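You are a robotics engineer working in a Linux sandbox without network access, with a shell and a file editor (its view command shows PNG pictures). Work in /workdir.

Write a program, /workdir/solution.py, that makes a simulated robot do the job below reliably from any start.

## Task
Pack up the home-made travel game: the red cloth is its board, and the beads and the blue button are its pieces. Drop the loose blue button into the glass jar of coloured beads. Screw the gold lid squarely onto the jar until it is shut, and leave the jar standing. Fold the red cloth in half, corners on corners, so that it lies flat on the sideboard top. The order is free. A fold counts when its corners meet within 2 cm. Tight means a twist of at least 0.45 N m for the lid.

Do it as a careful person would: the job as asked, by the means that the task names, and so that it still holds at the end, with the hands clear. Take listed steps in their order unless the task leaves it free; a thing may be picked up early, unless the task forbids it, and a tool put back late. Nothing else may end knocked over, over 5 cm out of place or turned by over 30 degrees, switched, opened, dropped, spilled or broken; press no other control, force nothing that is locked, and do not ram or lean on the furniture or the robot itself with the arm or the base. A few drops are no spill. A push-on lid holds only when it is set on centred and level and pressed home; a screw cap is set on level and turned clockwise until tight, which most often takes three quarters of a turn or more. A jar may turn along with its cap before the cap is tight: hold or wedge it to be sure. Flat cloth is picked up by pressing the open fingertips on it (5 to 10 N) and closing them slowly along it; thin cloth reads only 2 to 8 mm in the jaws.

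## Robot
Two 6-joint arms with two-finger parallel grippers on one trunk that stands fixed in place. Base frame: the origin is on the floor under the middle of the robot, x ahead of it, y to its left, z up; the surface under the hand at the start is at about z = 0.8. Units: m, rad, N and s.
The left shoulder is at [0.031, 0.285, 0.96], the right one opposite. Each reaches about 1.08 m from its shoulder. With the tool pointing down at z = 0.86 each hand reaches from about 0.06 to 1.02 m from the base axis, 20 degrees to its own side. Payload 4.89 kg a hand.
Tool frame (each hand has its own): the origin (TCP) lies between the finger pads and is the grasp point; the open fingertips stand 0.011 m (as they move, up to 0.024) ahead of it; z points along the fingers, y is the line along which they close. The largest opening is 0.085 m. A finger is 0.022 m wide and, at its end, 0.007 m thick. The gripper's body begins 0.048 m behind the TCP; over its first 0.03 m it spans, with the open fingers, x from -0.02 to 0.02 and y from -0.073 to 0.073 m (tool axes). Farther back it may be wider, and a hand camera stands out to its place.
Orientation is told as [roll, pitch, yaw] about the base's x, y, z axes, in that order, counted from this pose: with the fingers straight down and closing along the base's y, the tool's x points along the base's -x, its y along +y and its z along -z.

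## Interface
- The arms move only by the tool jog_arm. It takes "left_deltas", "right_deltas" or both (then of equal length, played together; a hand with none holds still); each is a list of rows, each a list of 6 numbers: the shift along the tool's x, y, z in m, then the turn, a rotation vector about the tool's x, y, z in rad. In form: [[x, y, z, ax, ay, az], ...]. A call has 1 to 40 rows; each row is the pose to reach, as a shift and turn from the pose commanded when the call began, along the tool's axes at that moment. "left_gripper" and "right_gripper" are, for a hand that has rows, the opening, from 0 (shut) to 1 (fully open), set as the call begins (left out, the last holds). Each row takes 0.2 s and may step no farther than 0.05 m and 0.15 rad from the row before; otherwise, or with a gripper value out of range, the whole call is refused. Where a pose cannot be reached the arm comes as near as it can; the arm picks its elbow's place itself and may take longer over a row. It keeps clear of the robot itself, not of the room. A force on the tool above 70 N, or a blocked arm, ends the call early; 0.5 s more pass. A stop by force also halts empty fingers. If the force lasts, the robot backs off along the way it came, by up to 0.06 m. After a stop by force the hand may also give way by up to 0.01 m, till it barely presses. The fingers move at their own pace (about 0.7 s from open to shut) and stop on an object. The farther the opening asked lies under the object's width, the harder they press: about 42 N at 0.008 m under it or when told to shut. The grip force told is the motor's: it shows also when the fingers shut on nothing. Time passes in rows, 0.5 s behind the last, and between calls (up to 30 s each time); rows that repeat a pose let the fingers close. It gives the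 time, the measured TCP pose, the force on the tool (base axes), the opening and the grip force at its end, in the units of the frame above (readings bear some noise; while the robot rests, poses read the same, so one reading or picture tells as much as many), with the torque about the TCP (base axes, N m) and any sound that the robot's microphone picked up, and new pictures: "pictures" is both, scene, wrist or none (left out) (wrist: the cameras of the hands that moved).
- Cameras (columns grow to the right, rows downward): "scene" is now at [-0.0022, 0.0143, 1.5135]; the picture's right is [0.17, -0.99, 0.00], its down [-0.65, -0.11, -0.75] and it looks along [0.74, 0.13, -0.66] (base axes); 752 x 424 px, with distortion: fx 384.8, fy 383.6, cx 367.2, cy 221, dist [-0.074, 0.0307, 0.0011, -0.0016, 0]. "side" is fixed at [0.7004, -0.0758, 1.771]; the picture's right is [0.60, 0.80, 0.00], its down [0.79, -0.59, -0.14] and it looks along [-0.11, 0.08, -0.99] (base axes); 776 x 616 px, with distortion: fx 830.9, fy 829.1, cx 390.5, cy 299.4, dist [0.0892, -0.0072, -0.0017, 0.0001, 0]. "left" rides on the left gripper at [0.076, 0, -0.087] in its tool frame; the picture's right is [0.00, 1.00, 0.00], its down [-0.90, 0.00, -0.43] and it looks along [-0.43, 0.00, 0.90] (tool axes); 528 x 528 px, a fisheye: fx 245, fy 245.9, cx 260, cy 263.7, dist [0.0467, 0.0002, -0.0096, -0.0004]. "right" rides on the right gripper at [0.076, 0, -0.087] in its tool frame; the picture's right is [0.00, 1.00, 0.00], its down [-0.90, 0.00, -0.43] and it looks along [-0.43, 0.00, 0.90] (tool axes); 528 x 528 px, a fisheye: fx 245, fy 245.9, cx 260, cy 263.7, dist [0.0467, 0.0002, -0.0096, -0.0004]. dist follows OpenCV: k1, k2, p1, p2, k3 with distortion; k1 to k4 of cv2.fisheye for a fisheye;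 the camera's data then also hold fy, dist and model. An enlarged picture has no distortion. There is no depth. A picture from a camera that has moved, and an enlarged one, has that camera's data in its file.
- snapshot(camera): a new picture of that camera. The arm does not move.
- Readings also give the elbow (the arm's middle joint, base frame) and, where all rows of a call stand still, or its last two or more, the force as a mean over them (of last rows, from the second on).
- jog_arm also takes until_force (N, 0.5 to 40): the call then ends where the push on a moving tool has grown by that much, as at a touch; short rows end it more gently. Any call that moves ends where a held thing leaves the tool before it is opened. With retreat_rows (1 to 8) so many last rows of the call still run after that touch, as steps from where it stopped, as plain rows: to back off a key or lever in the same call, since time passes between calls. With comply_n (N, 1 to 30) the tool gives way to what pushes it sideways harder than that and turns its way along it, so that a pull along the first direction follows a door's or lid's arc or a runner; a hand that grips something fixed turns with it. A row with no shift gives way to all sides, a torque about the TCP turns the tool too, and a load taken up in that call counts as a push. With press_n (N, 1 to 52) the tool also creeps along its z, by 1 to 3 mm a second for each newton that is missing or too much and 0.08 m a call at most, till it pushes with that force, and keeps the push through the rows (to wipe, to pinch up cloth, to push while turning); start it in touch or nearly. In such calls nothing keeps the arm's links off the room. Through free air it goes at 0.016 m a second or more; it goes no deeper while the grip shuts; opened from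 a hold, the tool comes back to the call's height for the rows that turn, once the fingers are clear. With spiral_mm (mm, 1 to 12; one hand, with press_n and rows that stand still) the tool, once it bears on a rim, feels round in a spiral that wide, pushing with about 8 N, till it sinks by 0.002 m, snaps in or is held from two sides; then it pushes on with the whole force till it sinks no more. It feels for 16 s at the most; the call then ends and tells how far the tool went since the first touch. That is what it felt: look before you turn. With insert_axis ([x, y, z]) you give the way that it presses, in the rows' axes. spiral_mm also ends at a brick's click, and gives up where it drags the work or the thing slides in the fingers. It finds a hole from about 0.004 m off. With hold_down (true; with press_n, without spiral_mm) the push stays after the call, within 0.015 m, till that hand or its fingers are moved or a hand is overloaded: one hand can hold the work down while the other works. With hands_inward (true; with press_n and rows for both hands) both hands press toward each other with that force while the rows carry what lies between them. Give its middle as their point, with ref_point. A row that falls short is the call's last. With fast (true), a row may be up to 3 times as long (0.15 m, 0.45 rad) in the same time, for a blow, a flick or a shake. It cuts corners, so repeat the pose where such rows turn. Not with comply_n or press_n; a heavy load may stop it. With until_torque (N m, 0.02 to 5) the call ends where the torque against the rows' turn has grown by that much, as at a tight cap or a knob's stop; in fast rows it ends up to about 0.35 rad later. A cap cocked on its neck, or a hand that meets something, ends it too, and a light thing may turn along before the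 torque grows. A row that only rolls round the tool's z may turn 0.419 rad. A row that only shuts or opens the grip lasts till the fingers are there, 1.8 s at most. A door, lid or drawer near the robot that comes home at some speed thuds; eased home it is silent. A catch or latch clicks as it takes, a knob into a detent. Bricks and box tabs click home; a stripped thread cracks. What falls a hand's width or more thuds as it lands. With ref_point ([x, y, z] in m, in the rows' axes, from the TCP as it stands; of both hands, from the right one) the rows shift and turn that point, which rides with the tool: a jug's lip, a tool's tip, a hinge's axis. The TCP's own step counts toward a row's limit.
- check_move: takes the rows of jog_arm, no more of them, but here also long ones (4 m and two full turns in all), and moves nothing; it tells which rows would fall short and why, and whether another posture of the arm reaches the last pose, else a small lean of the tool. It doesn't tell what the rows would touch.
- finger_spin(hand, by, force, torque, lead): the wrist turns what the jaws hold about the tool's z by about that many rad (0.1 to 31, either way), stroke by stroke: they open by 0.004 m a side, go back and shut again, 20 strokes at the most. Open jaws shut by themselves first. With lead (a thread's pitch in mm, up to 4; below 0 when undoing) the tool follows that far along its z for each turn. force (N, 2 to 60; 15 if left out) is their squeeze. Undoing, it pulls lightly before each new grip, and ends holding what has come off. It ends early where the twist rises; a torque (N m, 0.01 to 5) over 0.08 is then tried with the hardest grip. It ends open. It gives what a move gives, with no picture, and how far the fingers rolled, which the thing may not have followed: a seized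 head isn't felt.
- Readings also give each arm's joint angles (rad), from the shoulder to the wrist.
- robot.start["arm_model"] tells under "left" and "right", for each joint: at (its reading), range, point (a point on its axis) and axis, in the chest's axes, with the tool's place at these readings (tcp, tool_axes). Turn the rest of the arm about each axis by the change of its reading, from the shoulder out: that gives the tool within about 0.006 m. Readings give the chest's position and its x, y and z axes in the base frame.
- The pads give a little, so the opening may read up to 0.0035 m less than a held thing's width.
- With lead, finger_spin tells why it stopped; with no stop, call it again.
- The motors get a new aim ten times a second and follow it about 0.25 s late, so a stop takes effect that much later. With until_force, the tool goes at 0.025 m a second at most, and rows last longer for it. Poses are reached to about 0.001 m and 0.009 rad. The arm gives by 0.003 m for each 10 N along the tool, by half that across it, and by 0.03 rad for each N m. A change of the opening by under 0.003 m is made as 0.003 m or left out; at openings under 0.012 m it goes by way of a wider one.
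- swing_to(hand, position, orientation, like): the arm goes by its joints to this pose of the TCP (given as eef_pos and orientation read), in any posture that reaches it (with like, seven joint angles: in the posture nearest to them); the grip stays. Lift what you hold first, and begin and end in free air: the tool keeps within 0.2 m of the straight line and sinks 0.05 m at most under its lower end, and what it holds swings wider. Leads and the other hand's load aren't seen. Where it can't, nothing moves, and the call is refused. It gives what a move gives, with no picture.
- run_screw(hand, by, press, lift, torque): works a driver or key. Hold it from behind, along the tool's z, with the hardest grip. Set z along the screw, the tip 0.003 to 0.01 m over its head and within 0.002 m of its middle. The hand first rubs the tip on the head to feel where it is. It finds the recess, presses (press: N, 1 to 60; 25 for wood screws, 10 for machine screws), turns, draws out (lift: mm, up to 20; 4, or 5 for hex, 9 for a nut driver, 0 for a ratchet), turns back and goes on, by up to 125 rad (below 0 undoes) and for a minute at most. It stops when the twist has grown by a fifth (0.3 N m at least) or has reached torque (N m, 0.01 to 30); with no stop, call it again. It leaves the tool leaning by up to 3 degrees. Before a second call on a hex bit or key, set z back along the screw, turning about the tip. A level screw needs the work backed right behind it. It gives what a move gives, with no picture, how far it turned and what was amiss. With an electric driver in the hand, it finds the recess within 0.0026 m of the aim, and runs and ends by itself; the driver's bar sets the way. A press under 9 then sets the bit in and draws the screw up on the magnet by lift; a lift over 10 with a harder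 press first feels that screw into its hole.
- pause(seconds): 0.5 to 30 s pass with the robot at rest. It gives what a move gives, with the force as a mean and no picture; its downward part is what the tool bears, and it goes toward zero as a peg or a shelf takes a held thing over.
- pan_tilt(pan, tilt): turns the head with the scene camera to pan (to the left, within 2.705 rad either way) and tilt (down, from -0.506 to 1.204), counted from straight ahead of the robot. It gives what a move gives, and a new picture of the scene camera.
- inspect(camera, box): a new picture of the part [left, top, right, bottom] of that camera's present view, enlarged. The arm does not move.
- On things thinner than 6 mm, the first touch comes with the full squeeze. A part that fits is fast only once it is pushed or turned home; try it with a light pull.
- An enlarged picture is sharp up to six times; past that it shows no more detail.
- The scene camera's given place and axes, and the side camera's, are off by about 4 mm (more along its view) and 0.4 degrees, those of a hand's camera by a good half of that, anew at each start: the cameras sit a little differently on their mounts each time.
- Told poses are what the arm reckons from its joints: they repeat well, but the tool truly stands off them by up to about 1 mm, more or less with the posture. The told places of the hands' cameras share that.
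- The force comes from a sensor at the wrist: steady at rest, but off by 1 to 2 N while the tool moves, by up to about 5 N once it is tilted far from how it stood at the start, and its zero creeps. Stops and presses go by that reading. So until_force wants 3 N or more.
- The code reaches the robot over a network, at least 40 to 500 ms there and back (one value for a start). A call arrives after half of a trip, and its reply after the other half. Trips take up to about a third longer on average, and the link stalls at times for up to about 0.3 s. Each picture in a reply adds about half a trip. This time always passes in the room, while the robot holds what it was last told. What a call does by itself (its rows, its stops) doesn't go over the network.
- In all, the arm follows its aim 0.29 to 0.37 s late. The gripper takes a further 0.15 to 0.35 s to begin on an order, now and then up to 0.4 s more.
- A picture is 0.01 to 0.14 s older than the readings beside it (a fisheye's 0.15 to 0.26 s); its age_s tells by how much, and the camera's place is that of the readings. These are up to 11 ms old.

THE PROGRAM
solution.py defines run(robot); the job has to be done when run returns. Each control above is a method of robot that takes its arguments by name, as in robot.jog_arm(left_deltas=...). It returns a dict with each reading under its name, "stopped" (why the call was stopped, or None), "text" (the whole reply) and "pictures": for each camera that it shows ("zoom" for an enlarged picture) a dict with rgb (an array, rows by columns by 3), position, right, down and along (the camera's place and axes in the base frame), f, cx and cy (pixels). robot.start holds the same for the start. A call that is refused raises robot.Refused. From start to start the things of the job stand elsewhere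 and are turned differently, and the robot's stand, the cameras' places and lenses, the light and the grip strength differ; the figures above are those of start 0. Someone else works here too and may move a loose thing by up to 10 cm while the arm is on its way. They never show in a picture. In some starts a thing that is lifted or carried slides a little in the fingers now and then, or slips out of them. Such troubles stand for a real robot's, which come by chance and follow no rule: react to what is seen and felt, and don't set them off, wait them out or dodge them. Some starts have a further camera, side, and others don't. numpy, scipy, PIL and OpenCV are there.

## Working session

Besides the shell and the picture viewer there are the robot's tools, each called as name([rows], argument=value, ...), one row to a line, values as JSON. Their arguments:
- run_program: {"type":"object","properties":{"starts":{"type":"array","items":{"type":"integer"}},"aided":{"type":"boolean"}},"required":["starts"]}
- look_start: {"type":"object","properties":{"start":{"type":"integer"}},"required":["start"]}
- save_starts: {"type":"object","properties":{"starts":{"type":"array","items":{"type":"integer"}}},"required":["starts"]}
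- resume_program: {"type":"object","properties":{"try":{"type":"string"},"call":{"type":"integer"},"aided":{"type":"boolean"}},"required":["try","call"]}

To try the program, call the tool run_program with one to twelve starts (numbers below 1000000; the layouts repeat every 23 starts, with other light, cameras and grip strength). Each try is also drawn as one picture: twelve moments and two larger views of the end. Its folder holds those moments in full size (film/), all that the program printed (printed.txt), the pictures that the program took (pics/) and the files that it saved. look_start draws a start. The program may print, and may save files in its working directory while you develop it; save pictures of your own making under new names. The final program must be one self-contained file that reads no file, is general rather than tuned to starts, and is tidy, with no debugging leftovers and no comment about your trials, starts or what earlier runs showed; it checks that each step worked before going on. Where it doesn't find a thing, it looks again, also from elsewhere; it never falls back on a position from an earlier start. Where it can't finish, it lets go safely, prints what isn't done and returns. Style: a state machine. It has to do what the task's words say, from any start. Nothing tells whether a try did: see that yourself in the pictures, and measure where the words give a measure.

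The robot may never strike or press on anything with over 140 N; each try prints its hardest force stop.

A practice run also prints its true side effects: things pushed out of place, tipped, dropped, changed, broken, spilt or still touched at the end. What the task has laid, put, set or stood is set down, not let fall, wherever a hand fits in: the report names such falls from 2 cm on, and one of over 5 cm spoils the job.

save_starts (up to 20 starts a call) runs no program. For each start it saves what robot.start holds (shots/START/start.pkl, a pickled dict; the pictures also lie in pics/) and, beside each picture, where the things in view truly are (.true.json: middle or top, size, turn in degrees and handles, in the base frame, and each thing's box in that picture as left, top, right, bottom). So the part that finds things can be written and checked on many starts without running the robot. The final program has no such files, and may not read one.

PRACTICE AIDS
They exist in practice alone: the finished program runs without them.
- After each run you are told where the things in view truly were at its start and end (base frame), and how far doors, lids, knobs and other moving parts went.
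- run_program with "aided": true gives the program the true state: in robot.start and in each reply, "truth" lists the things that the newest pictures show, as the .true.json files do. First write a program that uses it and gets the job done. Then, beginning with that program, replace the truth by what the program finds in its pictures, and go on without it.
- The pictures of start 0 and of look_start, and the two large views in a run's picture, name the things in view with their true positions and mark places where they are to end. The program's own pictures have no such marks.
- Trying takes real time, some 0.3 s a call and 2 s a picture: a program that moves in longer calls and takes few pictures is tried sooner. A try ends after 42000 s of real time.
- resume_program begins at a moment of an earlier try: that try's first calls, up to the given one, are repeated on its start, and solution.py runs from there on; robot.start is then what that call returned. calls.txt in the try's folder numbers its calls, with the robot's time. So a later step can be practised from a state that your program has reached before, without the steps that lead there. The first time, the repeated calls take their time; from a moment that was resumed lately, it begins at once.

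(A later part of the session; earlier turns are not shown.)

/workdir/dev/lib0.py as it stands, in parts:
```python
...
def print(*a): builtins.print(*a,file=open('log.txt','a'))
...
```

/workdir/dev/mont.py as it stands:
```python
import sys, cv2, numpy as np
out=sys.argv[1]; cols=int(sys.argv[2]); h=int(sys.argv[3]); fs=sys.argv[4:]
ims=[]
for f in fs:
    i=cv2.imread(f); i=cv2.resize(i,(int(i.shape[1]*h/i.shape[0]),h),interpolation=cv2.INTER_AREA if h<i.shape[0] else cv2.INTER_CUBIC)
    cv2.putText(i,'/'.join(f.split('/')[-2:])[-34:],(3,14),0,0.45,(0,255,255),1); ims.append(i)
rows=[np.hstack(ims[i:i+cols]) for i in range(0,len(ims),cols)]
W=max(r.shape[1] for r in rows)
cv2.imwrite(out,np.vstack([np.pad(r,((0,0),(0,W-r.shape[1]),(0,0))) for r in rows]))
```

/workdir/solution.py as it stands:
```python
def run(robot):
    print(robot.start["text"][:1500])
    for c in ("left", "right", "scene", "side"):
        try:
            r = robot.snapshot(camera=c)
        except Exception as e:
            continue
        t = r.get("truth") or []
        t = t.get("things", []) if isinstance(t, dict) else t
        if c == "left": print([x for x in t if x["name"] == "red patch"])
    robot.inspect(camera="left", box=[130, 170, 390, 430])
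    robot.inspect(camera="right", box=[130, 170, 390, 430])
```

resume_program(try="043_start217", call=113, aided=true)

```text
start 217: the program ran to its end; ended at 242 s after 6 calls; force stops 0; side effects: bead jar was pushed out of place; red patch is still touched; picture: runs/044_start217/film.png
truly, at the start (base frame, m): button middle [0.878, -0.215, 0.802], turned 101.0 degrees; bead jar middle [0.91, -0.108, 0.854], turned 160.0 degrees; red patch middle [0.72, -0.07, 0.8], its own corners [[0.589, -0.146, 0.8], [0.839, -0.164, 0.8], [0.851, 0.006, 0.8], [0.601, 0.023, 0.8]], 100% lying open; sideboard top top [0.77, 0.1, 0.8], turned -90.0 degrees; heart pattern middle [0.635, -0.43, 0.8], its own corners [[0.525, -0.285, 0.8], [0.535, -0.582, 0.8], [0.745, -0.575, 0.8], [0.735, -0.278, 0.8]], 100% lying open; press dial middle [0.561, 0.24, 0.85], turned to 0.0 degrees (shut 0.0, open 270.0); press power key middle [0.568, 0.305, 0.832], slid to -0.0 (shut 0.0, open 0.002); thread spool middle [0.92, -0.491, 0.892], turned -90.0 degrees; small buttons drawer middle [0.951, -0.409, 0.885], slid to 0.0 (shut 0.0, open 0.09); pot lid middle [0.924, -0.397, 0.83], turned -90.0 degrees
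truly, at the end (base frame, m): button middle [0.703, 0.084, 0.835], turned 97.0 degrees; bead jar middle [0.691, 0.101, 0.854], turned 168.0 degrees; red patch middle [0.664, -0.067, 0.803], its own corners [[0.602, -0.149, 0.8], [0.626, -0.15, 0.815], [0.639, 0.018, 0.813], [0.612, 0.021, 0.8]], 49% lying open; sideboard top top [0.77, 0.1, 0.8], turned -90.0 degrees; lid middle [0.691, 0.101, 0.904], turned 132.0 degrees; top sideboard drawer middle [0.696, 0.1, 0.627], slid to 0.0 (shut 0.0, open 0.408); press dial middle [0.561, 0.24, 0.85], turned to 0.0 degrees (shut 0.0, open 270.0); heart pattern middle [0.635, -0.43, 0.8], its own corners [[0.525, -0.285, 0.8], [0.535, -0.582, 0.8], [0.745, -0.575, 0.8], [0.735, -0.278, 0.8]], 100% lying open; pen pot middle [0.96, -0.23, 0.849], turned -90.0 degrees; heat press cord middle [0.908, 0.253, 0.813]; button middle [0.922, -0.389, 0.872], turned -90.0 degrees; pot lid middle [0.924, -0.397, 0.83], turned -90.0 degrees; topaz stone pot middle [0.924, -0.397, 0.819], turned -90.0 degrees; heat press middle [0.723, 0.435, 0.867], turned -90.0 degrees; button middle [0.922, -0.429, 0.872], turned -50.0 degrees; small stones drawer middle [0.951, -0.409, 0.822], slid to 0.0 (shut 0.0, open 0.09)
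truly, parts that move: press dial turns from 0 (shut) to 270 (open) degrees: 0 at the start, 0 to 0 on the way, 0 at the end; press power key slides from 0 (shut) to 2 (open) mm: -0 at the start, -0 to -0 on the way, -0 at the end; small buttons drawer slides from 0 (shut) to 90 (open) mm: 0 at the start, 0 to 0 on the way, 0 at the end; small stones drawer slides from 0 (shut) to 90 (open) mm: 0 at the start, 0 to 0 on the way, 0 at the end; small thread drawer slides from 0 (shut) to 90 (open) mm: 0 at the start, 0 to 0 on the way, 0 at the end; small spares drawer slides from 0 (shut) to 90 (open) mm: 0 at the start, 0 to 0 on the way, 0 at the end; top sideboard drawer slides from 0 (shut) to 408 (open) mm: 0 at the start, 0 to 0 on the way, 0 at the end; press platen turns from 0 (shut) to 55 (open) degrees: 55 at the start, 55 to 55 on the way, 55 at the end
t: 241.0
left_eef_pos: [0.6111, 0.0081, 0.8292]
left_orientation: [0.904, -0.047, -1.669]
left_force: [1.0, -0.9, 0.2]
left_ft_torque: [0.16, 0.18, 0.12]
left_width: 0.0003
left_finger_force: 10.6
left_joint angles: [0.562, 0.771, 0.0, 1.974, 3.604, 1.902, -1.237]
left_elbow: [0.3069, 0.2561, 1.2652]
right_eef_pos: [0.6029, -0.1378, 0.8286]
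right_orientation: [-0.906, -0.042, 1.518]
right_force: [0.3, 0.9, -0.3]
right_ft_torque: [-0.13, 0.01, -0.09]
right_width: 0.0017
right_finger_force: 12.4
right_joint angles: [0.38, 0.709, 0.0, 2.196, 3.77, 1.881, -1.262]
right_elbow: [0.3142, -0.311, 1.283]
left joints allow a turn about the tool's z of: [1.745, -4.189]
right joints allow a turn about the tool's z of: [4.189, -1.745]
chest position: [-0.0, -0.0001, 0.96]
chest axes: [[1.0, 0.0, 0.0001], [0.0, 1.0, 0.0], [-0.0001, 0.0, 1.0]]
head pan, tilt: [0.056, 0.616]
[{'name': 'red patch', 'centre': [0.664, -0.067, 0.803], 'corners': [[0.729, 0.014, 0.801], [0.612, 0.021, 0.8], [0.602, -0.149, 0.8], [0.719, -0.155, 0.801]], 'top_z': 0.818, 'own_corners': [[0.602, -0.149, 0.8], [0.626, -0.149, 0.815], [0.639, 0.018, 0.813], [0.612, 0.021, 0.8]], 'lies_open': 0.49}]
```

```bash
cd /workdir && cp dev/final_v1.py solution.py; ls runs/044_start217/pics; python3 dev/mont.py dev/m.png 2 650 $(ls runs/044_start217/pics/*zoom*.png)
```

```text
141_left.json
141_left.png
142_right.json
142_right.png
143_scene.json
143_scene.png
144_side.json
144_side.png
145_zoom.json
145_zoom.png
146_zoom.json
146_zoom.png
```

View /workdir/dev/m.png

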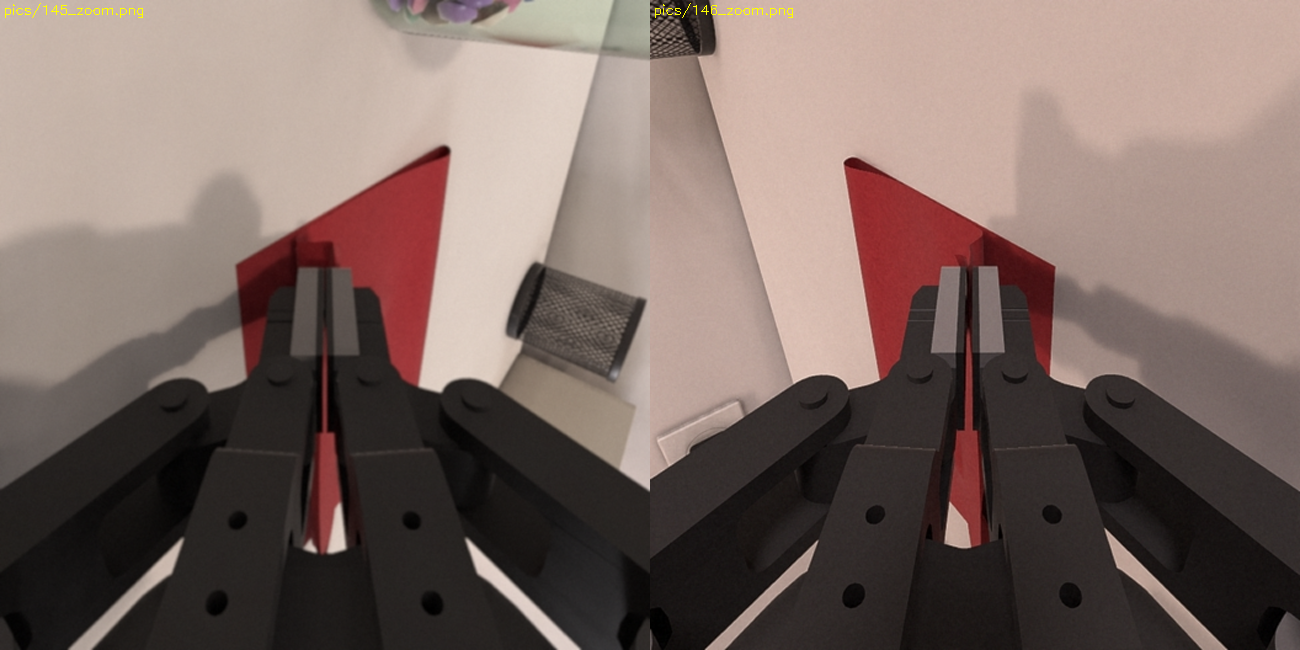

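```bash
cd /workdir && cat > dev/wid.py <<'E'
import re,sys,glob
for f in sys.argv[1:]:
    try: L=open(f+'/log.txt').read().split('\n')
    except: continue
    on=False; out={'l':[], 'r':[]}
    for l in L:
        if re.match(r'\d+ s: ',l): on = l.endswith(('pinch_cloth','fold_cloth'))
        m=re.match(r'#\d+ [\d.]+ ([lr]) n.* w([\d.]+) g([-\d.]+)',l)
        if on and m and float(m.group(2))<0.012: out[m.group(1)].append('%.1f/%d'%(1000*float(m.group(2)),float(m.group(3))))
    if out['l']: print(f[5:], ' '.join(out['l']),' | ',' '.join(out['r']))
E
python3 dev/wid.py runs/03[0-9]_* | tail -62; grep -h "w0.000" runs/03*/log.txt | grep -o " w[0-9.]* " | sort | uniq -c
```

```text
030_start0 1.6/8 1.6/8 1.6/8 1.6/8 1.6/8 1.6/14 1.6/13 1.6/13 1.6/14  |  1.6/12 1.6/12 1.6/12 1.6/12 0.0/33 0.0/34 1.6/8 1.6/7 1.6/7 1.6/7
034_start107 1.6/10 1.6/10 1.6/10 1.6/9  |  1.9/4 1.9/4 1.9/4 1.9/4
034_start112 1.5/18 1.5/19 1.5/18 1.5/18  |  1.5/42 1.5/42 1.5/42 1.5/42
034_start113 1.6/8 1.6/9 1.6/8 1.6/8  |  1.6/10 1.6/10 1.6/10 1.6/10
034_start114 1.6/10 1.6/9 1.6/9 1.6/9  |  1.6/15 1.6/16 1.6/15 1.6/15
034_start115 2.1/7 1.7/7 1.7/6 1.7/7  |  1.7/33 1.7/33 1.7/33 1.7/33
034_start116 1.6/7 1.6/8 1.6/8 1.6/7  |  1.6/12 1.6/12 1.6/12 1.6/12
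034_start117 1.5/31 1.5/31 1.5/32 1.5/31  |  1.5/32 1.5/32 1.5/31 1.5/31
034_start118 1.6/8 1.6/8 1.6/8 1.6/9  |  1.6/33 1.6/34 1.6/34 1.6/33
034_start119 1.9/6 1.9/7 1.9/6 1.6/6  |  1.6/11 1.6/11 1.6/11 1.6/11
034_start120 1.6/11 1.6/11 1.6/11 1.6/11  |  1.6/11 1.6/11 1.6/11 1.6/11
034_start121 1.6/23 1.6/23 1.6/24 1.6/23  |  1.9/5 1.9/5 1.9/5 1.9/5
034_start122 1.6/24 1.6/23 1.6/23 1.6/24  |  1.6/23 1.6/23 1.6/24 1.6/23
035_start120 1.6/16 1.6/16 1.6/16 1.6/16  |  1.6/9 1.6/9 1.6/9 1.6/9
035_start123 1.5/39 1.5/38 1.5/39 1.5/38  |  1.5/38 1.5/38 1.5/39 1.5/38
035_start124 1.6/28 1.6/28 1.6/28 1.6/28  |  1.6/28 1.6/28 1.6/28 1.6/28
035_start125 2.0/7 1.6/6 1.6/6 1.6/6  |  2.0/4 2.0/4 2.0/4 2.0/4
035_start126 1.6/30 1.6/29 1.6/30 1.6/29  |  1.6/29 1.6/30 1.6/30 1.6/29
035_start127 2.1/5 2.1/4 2.1/4 2.1/5  |  2.1/4 2.1/4 2.1/5 2.1/4
035_start128 1.5/6 1.5/6 1.5/7 1.5/6  |  1.5/11 1.5/11 1.5/11 1.5/10
035_start129 1.8/7 1.8/7 1.8/7 1.8/7  |  1.8/12 1.8/12 1.8/12 1.8/12
035_start130 2.0/4 1.6/4 1.6/4 1.6/4  |  1.6/13 1.6/13 1.6/13 1.6/14
035_start131 1.9/4 1.6/4 1.6/4 1.6/4  |  1.9/4 1.9/5 1.9/5 1.9/5
035_start132 1.7/15 1.7/16 1.7/16 1.7/16  |  1.7/11 1.7/13 1.7/12 1.7/12
035_start143 1.6/32 1.6/32 1.6/32 1.6/32  |  1.6/6 1.6/6 1.6/7 1.6/6
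036_start102 1.7/19 1.7/19 1.7/18 1.7/18  |  2.1/3 2.1/4 2.1/4 2.1/4
036_start109 1.7/42 1.7/42 1.7/42 1.7/43  |  1.7/16 1.7/15 1.7/15 1.7/16
036_start113 2.0/5 1.6/5 1.6/6 1.6/6  |  1.6/9 1.6/8 1.6/9 1.6/8
036_start117 1.5/32 1.5/31 1.5/31 1.5/31  |  1.5/13 1.5/13 1.5/13 1.5/12
036_start123 1.5/13 1.5/13 1.5/13 1.5/13  |  1.5/38 1.5/39 1.5/38 1.5/38
036_start6 1.9/3 1.9/4 1.9/2 1.9/2  |  1.7/44 1.7/43 1.7/43 1.7/44
037_start11 1.6/22 1.6/22 1.6/22 1.6/23  |  1.6/6 1.6/6 1.6/6 1.6/6
037_start2 1.5/3 1.5/2 1.5/2 1.5/2  |  2.0/8 1.5/7 1.5/8 1.5/8
037_start4 1.7/10 1.7/11 1.7/11 1.7/10  |  1.7/30 1.7/30 1.7/30 1.7/30
037_start7 1.6/14 1.6/14 1.6/14 1.6/14  |  1.6/37 1.6/37 1.6/37 1.6/38
038_start2 2.0/6 1.5/6 1.5/6 1.5/6  |  1.5/24 1.5/23 1.5/24 1.5/24
039_start7 1.6/37 1.6/37 1.6/38 1.6/37  |  1.6/37 1.6/37 1.6/37 1.6/37
```

```bash
cd /workdir && cat > dev/x_peek.py <<'E'
def run(robot):
    for r in (robot.start, robot.pause(seconds=1)):
        print({k: r[k] for k in r if k.endswith(("width", "finger_force", "eef_pos", "stopped"))})
    for c in ("scene", "left", "right"):
        robot.snapshot(camera=c)
E
cp dev/x_peek.py solution.py; grep -A3 -B1 fold_cloth runs/040_start204/printed.txt; sed -n 136,150p runs/040_start204/calls.txt
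```

```text
255 s: pinch_cloth
273 s: fold_cloth
    a corner of the cloth has left the fingers
276 s: recover
282 s: survey
--
299 s: pinch_cloth
313 s: fold_cloth
323 s: smooth_corners
336 s: check_fold
338 s: choose
136 263.6 s jog_arm
137 263.7 s snapshot
138 263.8 s snapshot
139 265.1 s jog_arm
140 266.0 s jog_arm
141 267.7 s jog_arm
142 273.3 s jog_arm
143 274.8 s jog_arm
144 276.3 s jog_arm
145 278.7 s jog_arm
146 280.0 s jog_arm
147 282.5 s jog_arm
148 287.9 s jog_arm
149 288.0 s snapshot
150 288.1 s snapshot
```

resume_program(try="043_start217", call=115)

```text
start 217: the program ran to its end; ended at 248 s after 4 calls; force stops 0; side effects: bead jar was pushed out of place; red patch is still touched; picture: runs/045_start217/film.png
truly, at the start (base frame, m): button middle [0.878, -0.215, 0.802], turned 101.0 degrees; bead jar middle [0.91, -0.108, 0.854], turned 160.0 degrees; red patch middle [0.72, -0.07, 0.8], its own corners [[0.589, -0.146, 0.8], [0.839, -0.164, 0.8], [0.851, 0.006, 0.8], [0.601, 0.023, 0.8]], 100% lying open; sideboard top top [0.77, 0.1, 0.8], turned -90.0 degrees; heart pattern middle [0.635, -0.43, 0.8], its own corners [[0.525, -0.285, 0.8], [0.535, -0.582, 0.8], [0.745, -0.575, 0.8], [0.735, -0.278, 0.8]], 100% lying open; press dial middle [0.561, 0.24, 0.85], turned to 0.0 degrees (shut 0.0, open 270.0); press power key middle [0.568, 0.305, 0.832], slid to -0.0 (shut 0.0, open 0.002); thread spool middle [0.92, -0.491, 0.892], turned -90.0 degrees; small buttons drawer middle [0.951, -0.409, 0.885], slid to 0.0 (shut 0.0, open 0.09); pot lid middle [0.924, -0.397, 0.83], turned -90.0 degrees
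truly, at the end (base frame, m): button middle [0.703, 0.084, 0.835], turned 97.0 degrees; bead jar middle [0.691, 0.101, 0.854], turned 168.0 degrees; red patch middle [0.682, -0.079, 0.826], its own corners [[0.602, -0.161, 0.8], [0.708, -0.153, 0.895], [0.698, 0.007, 0.859], [0.611, 0.009, 0.8]], 50% lying open; sideboard top top [0.77, 0.1, 0.8], turned -90.0 degrees; lid middle [0.691, 0.101, 0.904], turned 132.0 degrees; pen pot middle [0.96, -0.23, 0.849], turned -90.0 degrees; press dial middle [0.561, 0.24, 0.85], turned to 0.0 degrees (shut 0.0, open 270.0); heart pattern middle [0.635, -0.43, 0.8], its own corners [[0.525, -0.285, 0.8], [0.535, -0.582, 0.8], [0.745, -0.575, 0.8], [0.735, -0.278, 0.8]], 100% lying open; pot lid middle [0.924, -0.397, 0.83], turned -90.0 degrees; topaz stone pot middle [0.924, -0.397, 0.819], turned -90.0 degrees; press power key middle [0.568, 0.305, 0.832], slid to -0.0 (shut 0.0, open 0.002); small buttons drawer middle [0.951, -0.409, 0.885], slid to 0.0 (shut 0.0, open 0.09); heat press cord middle [0.908, 0.253, 0.813]; top sideboard drawer middle [0.696, 0.1, 0.627], slid to 0.0 (shut 0.0, open 0.408); small stones drawer middle [0.951, -0.409, 0.822], slid to 0.0 (shut 0.0, open 0.09); heat press plug middle [1.038, 0.23, 0.9], turned -90.0 degrees
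truly, parts that move: press dial turns from 0 (shut) to 270 (open) degrees: 0 at the start, 0 to 0 on the way, 0 at the end; press power key slides from 0 (shut) to 2 (open) mm: -0 at the start, -0 to -0 on the way, -0 at the end; small buttons drawer slides from 0 (shut) to 90 (open) mm: 0 at the start, 0 to 0 on the way, 0 at the end; top sideboard drawer slides from 0 (shut) to 408 (open) mm: 0 at the start, 0 to 0 on the way, 0 at the end; small stones drawer slides from 0 (shut) to 90 (open) mm: 0 at the start, 0 to 0 on the way, 0 at the end; small thread drawer slides from 0 (shut) to 90 (open) mm: 0 at the start, 0 to 0 on the way, 0 at the end
{'stopped': None, 'left_eef_pos': [0.6894, 0.0075, 0.9996], 'left_width': 0.0, 'left_finger_force': 0.8, 'right_eef_pos': [0.6985, -0.1424, 0.919], 'right_width': 0.0017, 'right_finger_force': 12.4}
{'stopped': None, 'left_eef_pos': [0.6895, 0.0076, 0.9995], 'left_width': 0.0, 'left_finger_force': 1.3, 'right_eef_pos': [0.6985, -0.1424, 0.9191], 'right_width': 0.0017, 'right_finger_force': 13.0}
```

resume_program(try="043_start217", call=114)

```text
start 217: the program ran to its end; ended at 246 s after 4 calls; force stops 0; side effects: bead jar was pushed out of place; red patch is still touched; picture: runs/046_start217/film.png
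truly, at the start (base frame, m): button middle [0.878, -0.215, 0.802], turned 101.0 degrees; bead jar middle [0.91, -0.108, 0.854], turned 160.0 degrees; red patch middle [0.72, -0.07, 0.8], its own corners [[0.589, -0.146, 0.8], [0.839, -0.164, 0.8], [0.851, 0.006, 0.8], [0.601, 0.023, 0.8]], 100% lying open; sideboard top top [0.77, 0.1, 0.8], turned -90.0 degrees; heart pattern middle [0.635, -0.43, 0.8], its own corners [[0.525, -0.285, 0.8], [0.535, -0.582, 0.8], [0.745, -0.575, 0.8], [0.735, -0.278, 0.8]], 100% lying open; press dial middle [0.561, 0.24, 0.85], turned to 0.0 degrees (shut 0.0, open 270.0); press power key middle [0.568, 0.305, 0.832], slid to -0.0 (shut 0.0, open 0.002); thread spool middle [0.92, -0.491, 0.892], turned -90.0 degrees; small buttons drawer middle [0.951, -0.409, 0.885], slid to 0.0 (shut 0.0, open 0.09); pot lid middle [0.924, -0.397, 0.83], turned -90.0 degrees
truly, at the end (base frame, m): button middle [0.703, 0.084, 0.835], turned 97.0 degrees; bead jar middle [0.691, 0.101, 0.854], turned 168.0 degrees; red patch middle [0.682, -0.079, 0.826], its own corners [[0.602, -0.161, 0.8], [0.708, -0.153, 0.895], [0.698, 0.007, 0.859], [0.611, 0.009, 0.8]], 50% lying open; sideboard top top [0.77, 0.1, 0.8], turned -90.0 degrees; lid middle [0.691, 0.101, 0.904], turned 132.0 degrees; pen pot middle [0.96, -0.23, 0.849], turned -90.0 degrees; press dial middle [0.561, 0.24, 0.85], turned to 0.0 degrees (shut 0.0, open 270.0); top sideboard drawer middle [0.696, 0.1, 0.627], slid to 0.0 (shut 0.0, open 0.408); heart pattern middle [0.635, -0.43, 0.8], its own corners [[0.525, -0.285, 0.8], [0.535, -0.582, 0.8], [0.745, -0.575, 0.8], [0.735, -0.278, 0.8]], 100% lying open; heat press cord middle [0.908, 0.253, 0.813]; pot lid middle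 [0.924, -0.397, 0.83], turned -90.0 degrees; topaz stone pot middle [0.924, -0.397, 0.819], turned -90.0 degrees; small buttons drawer middle [0.951, -0.409, 0.885], slid to 0.0 (shut 0.0, open 0.09); small stones drawer middle [0.951, -0.409, 0.822], slid to 0.0 (shut 0.0, open 0.09); heat press plug middle [1.038, 0.23, 0.9], turned -90.0 degrees; trimmings box middle [0.955, -0.46, 0.864], turned -90.0 degrees
truly, parts that move: press dial turns from 0 (shut) to 270 (open) degrees: 0 at the start, 0 to 0 on the way, 0 at the end; press power key slides from 0 (shut) to 2 (open) mm: -0 at the start, -0 to -0 on the way, -0 at the end; small buttons drawer slides from 0 (shut) to 90 (open) mm: 0 at the start, 0 to 0 on the way, 0 at the end; top sideboard drawer slides from 0 (shut) to 408 (open) mm: 0 at the start, 0 to 0 on the way, 0 at the end; small stones drawer slides from 0 (shut) to 90 (open) mm: 0 at the start, 0 to 0 on the way, 0 at the end
{'stopped': 'stopped in row 12 (left hand): the held thing left the tool; the commanded pose is now the measured one', 'left_eef_pos': [0.7088, 0.0025, 0.9184], 'left_width': 0.0, 'left_finger_force': 0.8, 'right_eef_pos': [0.6987, -0.1427, 0.9188], 'right_width': 0.0017, 'right_finger_force': 12.4}
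{'stopped': None, 'left_eef_pos': [0.7087, 0.0024, 0.9185], 'left_width': 0.0, 'left_finger_force': 1.3, 'right_eef_pos': [0.6985, -0.1424, 0.9191], 'right_width': 0.0017, 'right_finger_force': 12.5}
```

resume_program(try="040_start204", call=143)

```text
start 204: the program ran to its end; ended at 277 s after 4 calls; force stops 0; side effects: red patch is still touched; picture: runs/047_start204/film.png
truly, at the start (base frame, m): button middle [0.66, -0.181, 0.802], turned 38.0 degrees; bead jar middle [0.839, -0.021, 0.854], turned -15.0 degrees; red patch middle [0.67, -0.02, 0.8], its own corners [[0.539, -0.096, 0.8], [0.789, -0.114, 0.8], [0.801, 0.056, 0.8], [0.551, 0.073, 0.8]], 100% lying open; sideboard top top [0.72, 0.15, 0.8], turned -90.0 degrees; press dial middle [0.511, 0.29, 0.85], turned to 0.0 degrees (shut 0.0, open 270.0); press power key middle [0.518, 0.355, 0.832], slid to -0.0 (shut 0.0, open 0.002); heart pattern middle [0.585, -0.38, 0.8], its own corners [[0.475, -0.235, 0.8], [0.485, -0.532, 0.8], [0.695, -0.525, 0.8], [0.685, -0.228, 0.8]], 100% lying open; press platen middle [0.687, 0.57, 1.048], turned to 55.0 degrees (shut 0.0, open 55.0)
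truly, at the end (base frame, m): button middle [0.653, 0.172, 0.838], turned -156.0 degrees; bead jar middle [0.643, 0.151, 0.854], turned -16.0 degrees; red patch middle [0.678, -0.025, 0.808], its own corners [[0.547, -0.096, 0.8], [0.763, -0.112, 0.847], [0.797, 0.041, 0.807], [0.567, 0.073, 0.8]], 92% lying open; sideboard top top [0.72, 0.15, 0.8], turned -90.0 degrees; lid middle [0.643, 0.151, 0.904], turned 133.0 degrees; pen pot middle [0.91, -0.18, 0.849], turned -90.0 degrees; pot lid middle [0.874, -0.347, 0.83], turned -90.0 degrees; heat press cord middle [0.858, 0.303, 0.813]; top sideboard drawer middle [0.646, 0.15, 0.627], slid to 0.0 (shut 0.0, open 0.408); small buttons drawer middle [0.901, -0.359, 0.885], slid to 0.0 (shut 0.0, open 0.09); small stones drawer middle [0.901, -0.359, 0.822], slid to 0.0 (shut 0.0, open 0.09); heat press plug middle [0.988, 0.28, 0.9], turned -90.0 degrees; heart pattern middle [0.585, -0.38, 0.8], its own corners [[0.475, -0.235, 0.8], [0.485, -0.532, 0.8], [0.695, -0.525, 0.8], [0.685, -0.228, 0.8]], 100% lying open; trimmings box middle [0.905, -0.41, 0.864], turned -90.0 degrees; press dial middle [0.511, 0.29, 0.85], turned to 0.0 degrees (shut 0.0, open 270.0); small thread drawer middle [0.901, -0.461, 0.885], slid to 0.0 (shut 0.0, open 0.09)
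truly, parts that move: press dial turns from 0 (shut) to 270 (open) degrees: 0 at the start, 0 to 0 on the way, 0 at the end; press power key slides from 0 (shut) to 2 (open) mm: -0 at the start, -0 to -0 on the way, -0 at the end; press platen turns from 0 (shut) to 55 (open) degrees: 55 at the start, 55 to 55 on the way, 55 at the end; small buttons drawer slides from 0 (shut) to 90 (open) mm: 0 at the start, 0 to 0 on the way, 0 at the end; small stones drawer slides from 0 (shut) to 90 (open) mm: 0 at the start, 0 to 0 on the way, 0 at the end; small thread drawer slides from 0 (shut) to 90 (open) mm: 0 at the start, 0 to 0 on the way, 0 at the end; small spares drawer slides from 0 (shut) to 90 (open) mm: 0 at the start, 0 to 0 on the way, 0 at the end; top sideboard drawer slides from 0 (shut) to 408 (open) mm: 0 at the start, 0 to 0 on the way, 0 at the end
{'stopped': None, 'left_eef_pos': [0.7701, 0.0411, 0.8722], 'left_width': 0.0004, 'left_finger_force': 0.0, 'right_eef_pos': [0.7582, -0.0977, 0.8737], 'right_width': 0.0017, 'right_finger_force': 28.3}
{'stopped': None, 'left_eef_pos': [0.7702, 0.0411, 0.8721], 'left_width': 0.0004, 'left_finger_force': 0.0, 'right_eef_pos': [0.758, -0.0979, 0.8733], 'right_width': 0.0017, 'right_finger_force': 28.8}
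```

```bash
cd /workdir && cat > dev/x_peek.py <<'E'
def show(tag, r):
    print(tag, r["t"], r["stopped"], [(r[h + "_width"], r[h + "_finger_force"], r[h + "_eef_pos"][2], r[h + "_force"][2]) for h in ("left", "right")],
          [l for l in r['text'].split('\n') if not l.startswith(('t:', 'left_', 'right_', 'chest', 'head')) and 'joints allow' not in l])
def run(robot):
    show("start", robot.start)
    Z = [[0] * 6]
    show("rest", robot.jog_arm(left_deltas=Z * 3, right_deltas=Z * 3))
    show("shut again", robot.jog_arm(left_deltas=Z, right_deltas=Z, left_gripper=0, right_gripper=0))
    U = [[0, 0, -0.004, 0, 0, 0]] * 2
    show("up", robot.jog_arm(left_deltas=U, right_deltas=U))
    show("shut again", robot.jog_arm(left_deltas=Z, right_deltas=Z, left_gripper=0, right_gripper=0))
    for c in ("left", "right"):
        robot.inspect(camera=c, box=[180, 200, 340, 360])
    U = [[0, 0, -0.02, 0, 0, 0]] * 2
    show("up", robot.jog_arm(left_deltas=U, right_deltas=U))
    for c in ("left", "right"):
        robot.inspect(camera=c, box=[180, 200, 340, 360])
E
cp dev/x_peek.py solution.py
```

```text
(no output)
```

resume_program(try="040_start204", call=142)

```text
start 204: the program ran to its end; ended at 279 s after 9 calls; force stops 0; side effects: red patch is still touched; picture: runs/048_start204/film.png
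truly, at the start (base frame, m): button middle [0.66, -0.181, 0.802], turned 38.0 degrees; bead jar middle [0.839, -0.021, 0.854], turned -15.0 degrees; red patch middle [0.67, -0.02, 0.8], its own corners [[0.539, -0.096, 0.8], [0.789, -0.114, 0.8], [0.801, 0.056, 0.8], [0.551, 0.073, 0.8]], 100% lying open; sideboard top top [0.72, 0.15, 0.8], turned -90.0 degrees; press dial middle [0.511, 0.29, 0.85], turned to 0.0 degrees (shut 0.0, open 270.0); press power key middle [0.518, 0.355, 0.832], slid to -0.0 (shut 0.0, open 0.002); heart pattern middle [0.585, -0.38, 0.8], its own corners [[0.475, -0.235, 0.8], [0.485, -0.532, 0.8], [0.695, -0.525, 0.8], [0.685, -0.228, 0.8]], 100% lying open; press platen middle [0.687, 0.57, 1.048], turned to 55.0 degrees (shut 0.0, open 55.0)
truly, at the end (base frame, m): button middle [0.653, 0.172, 0.838], turned -156.0 degrees; bead jar middle [0.643, 0.151, 0.854], turned -16.0 degrees; red patch middle [0.682, -0.024, 0.803], its own corners [[0.552, -0.1, 0.8], [0.781, -0.114, 0.819], [0.796, 0.05, 0.802], [0.565, 0.07, 0.8]], 96% lying open; sideboard top top [0.72, 0.15, 0.8], turned -90.0 degrees; pen pot middle [0.91, -0.18, 0.849], turned -90.0 degrees; lid middle [0.643, 0.151, 0.904], turned 133.0 degrees; pot lid middle [0.874, -0.347, 0.83], turned -90.0 degrees; heat press cord middle [0.858, 0.303, 0.813]; top sideboard drawer middle [0.646, 0.15, 0.627], slid to 0.0 (shut 0.0, open 0.408); small stones drawer middle [0.901, -0.359, 0.822], slid to 0.0 (shut 0.0, open 0.09); small buttons drawer middle [0.901, -0.359, 0.885], slid to 0.0 (shut 0.0, open 0.09); heat press plug middle [0.988, 0.28, 0.9], turned -90.0 degrees; trimmings box middle [0.905, -0.41, 0.864], turned -90.0 degrees; heart pattern middle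 [0.585, -0.38, 0.8], its own corners [[0.475, -0.235, 0.8], [0.485, -0.532, 0.8], [0.695, -0.525, 0.8], [0.685, -0.228, 0.8]], 100% lying open; press dial middle [0.511, 0.29, 0.85], turned to 0.0 degrees (shut 0.0, open 270.0); small spares drawer middle [0.901, -0.461, 0.822], slid to 0.0 (shut 0.0, open 0.09)
truly, parts that move: press dial turns from 0 (shut) to 270 (open) degrees: 0 at the start, 0 to 0 on the way, 0 at the end; press power key slides from 0 (shut) to 2 (open) mm: -0 at the start, -0 to -0 on the way, -0 at the end; press platen turns from 0 (shut) to 55 (open) degrees: 55 at the start, 55 to 55 on the way, 55 at the end; small buttons drawer slides from 0 (shut) to 90 (open) mm: 0 at the start, 0 to 0 on the way, 0 at the end; small stones drawer slides from 0 (shut) to 90 (open) mm: 0 at the start, 0 to 0 on the way, 0 at the end; small thread drawer slides from 0 (shut) to 90 (open) mm: 0 at the start, 0 to 0 on the way, 0 at the end; small spares drawer slides from 0 (shut) to 90 (open) mm: 0 at the start, 0 to 0 on the way, 0 at the end; top sideboard drawer slides from 0 (shut) to 408 (open) mm: 0 at the start, 0 to 0 on the way, 0 at the end
start 273.3 None [(0.0008, 0.4, 0.8265, 7.9), (0.0017, 28.3, 0.8245, 8.3)] []
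rest 274.6 None [(0.0008, 0.8, 0.8265, 7.8), (0.0017, 28.9, 0.8245, 8.3)] []
shut again 275.5 None [(0.0008, 0.3, 0.8265, 8.1), (0.0017, 28.4, 0.8245, 8.1)] []
up 276.5 None [(0.0004, 0.5, 0.8266, 3.8), (0.0017, 28.5, 0.8248, 1.0)] []
shut again 277.4 None [(0.0004, 0.1, 0.8266, 3.4), (0.0017, 28.6, 0.8249, 0.7)] []
up 278.7 None [(0.0004, 0.1, 0.846, 0.4), (0.0017, 28.9, 0.8444, 0.1)] []
```

```bash
cd /workdir && cp dev/final_v1.py solution.py; python3 dev/mont.py dev/m.png 4 340 $(ls runs/048_start204/pics/*zoom*.png)
```

```text
(no output)
```

View /workdir/dev/m.png

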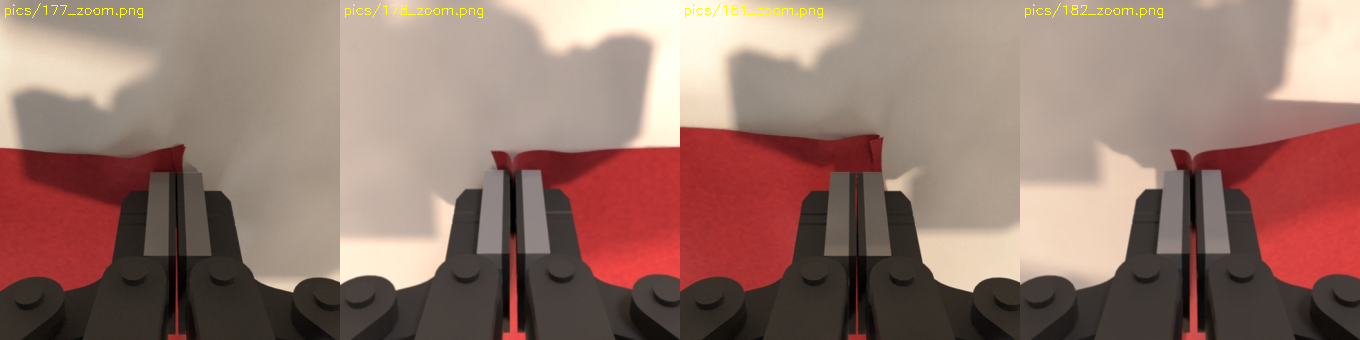

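```bash
cd /workdir && mkdir -p src_v1 && cp src/* src_v1/ && cat dev/ed.py dev/folds.py dev/st.sh dev/lg.sh; grep -n "SHUT\b" src/*.py | grep -v LID_SHUT; python3 - <<'E'
import re,glob,numpy as np
from numpy import array
from collections import namedtuple
Cloth=namedtuple('Cloth','near far')
R=[]
for f in sorted(glob.glob('runs/03[4-9]_*/log.txt')):
    for l in open(f):
        if l.startswith('DBG cloth'):
            c=eval(l[10:]); R.append([np.linalg.norm(c.far[h]-c.near[h]) for h in ('left','right')]+[np.linalg.norm(d['left']-d['right']) for d in c])
R=np.array(R); print(len(R), np.percentile(R,[0,5,50,95,100],axis=0).round(4))
E
```

```text
def edit(f,*pairs):
    f='/workdir/src/'+f; s=open(f).read()
    for a,b in zip(pairs[::2],pairs[1::2]):
        assert s.count(a)==1,(s.count(a),a[:80]); s=s.replace(a,b)
    open(f,'w').write(s)
def setdef(f,name,new):
    import re
    f='/workdir/src/'+f; s=open(f).read()
    m=re.search(r'^( *)def '+name+r'\(.*?(?=^\n+(?: {0,4}def | {0,4}# --| {0,4}@|class |[A-Z_]+[ ,])|\Z)',s,re.S|re.M)
    ind=len(m.group(1))
    if ind==0: m=re.search(r'^def '+name+r'\(.*?(?=^\n\n\S|\Z)',s,re.S|re.M)
    open(f,'w').write(s[:m.start()]+new.strip('\n')+'\n'+s[m.end():])
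import sys,re,numpy as np
for r in sys.argv[1:]:
    L=open(r+'/log.txt').read(); out=[]
    for m in re.finditer(r'DBG folded.*?(\[np.*)\n',L):
        t=re.findall(r"\('red patch', (\[\[.*?\]\]), ([\d.]+)",L[:m.start()])
        ln=[round(1000*float(x)) for x in re.findall(r'\(([\d.]+)\)',m.group(1))]
        if t:
            C=np.array(eval(t[-1][0])); D=np.linalg.norm(C[:,None]-C[None],axis=2)+np.eye(4)
            ds=[C[i]-C[D[i].argmin()] for i in range(4) if C[i][2]>C[D[i].argmin()][2] or C[i][2]==C[D[i].argmin()][2] and i<D[i].argmin()]
            out.append(f"{[np.round(1000*d).astype(int).tolist() for d in ds]} top {t[-1][1]} len {ln}")
        else: out.append(f'len {ln}')
    print(r.split('/')[-1],*out)
# st.sh run state [n-th] : the log of a state
awk -v s="$2" -v k="${3:-1}" '/^[0-9]+ s: /{on=0; if($3==s && ++c==k) on=1} on' /workdir/runs/$1/log.txt | grep -v "^DBG\|snapshot" | sed -e "s/('red patch[^)]*)//" -e "s/('button[^)]*)//" -e "s/, /,/g" -e "s/left_gripper\|right_gripper/g/g" -e "s/[{}']//g" -e 's/stopped in\|the force on the tool changed.*//g' | cut -c1-170
# lg.sh run from to : log lines between two calls
awk -v a="$2" -v b="$3" '/^#/{n=substr($1,2)+0} n>=a&&n<=b' /workdir/runs/$1/log.txt | grep -v "snapshot\|'left_gripper': 1.0, 'right\|^DBG {" | sed -e 's/the force on the tool changed by as much.*/TOUCH/' -e "s/; the commanded pose.*//" -e "s/left_gripper\|right_gripper/g/g" -e "s/[{}']//g" -e 's/, /,/g' | { if [ -z "$4" ]; then sed -e "s/(red patch[^)]*)//"; else sed -e "s/(\(bead jar\|lid\|button\)[^)]*)//g"; fi; } | uniq | cut -c1-220
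src/a_body.py:23:SHUT = 0.0006           # jaws that read less are empty
src/c_job.py:652:        return [hand for hand in SIDE if SHUT < self.arms.width(hand) < 0.009]
src/c_job.py:743:            if SHUT < arms.width(hand) < WIDE - 0.003:
36 [[0.2465 0.2455 0.1654 0.1664]
 [0.2466 0.2456 0.1665 0.1671]
 [0.2476 0.2476 0.1684 0.1684]
 [0.2487 0.2487 0.1693 0.1694]
 [0.2496 0.2495 0.1694 0.1696]]
```

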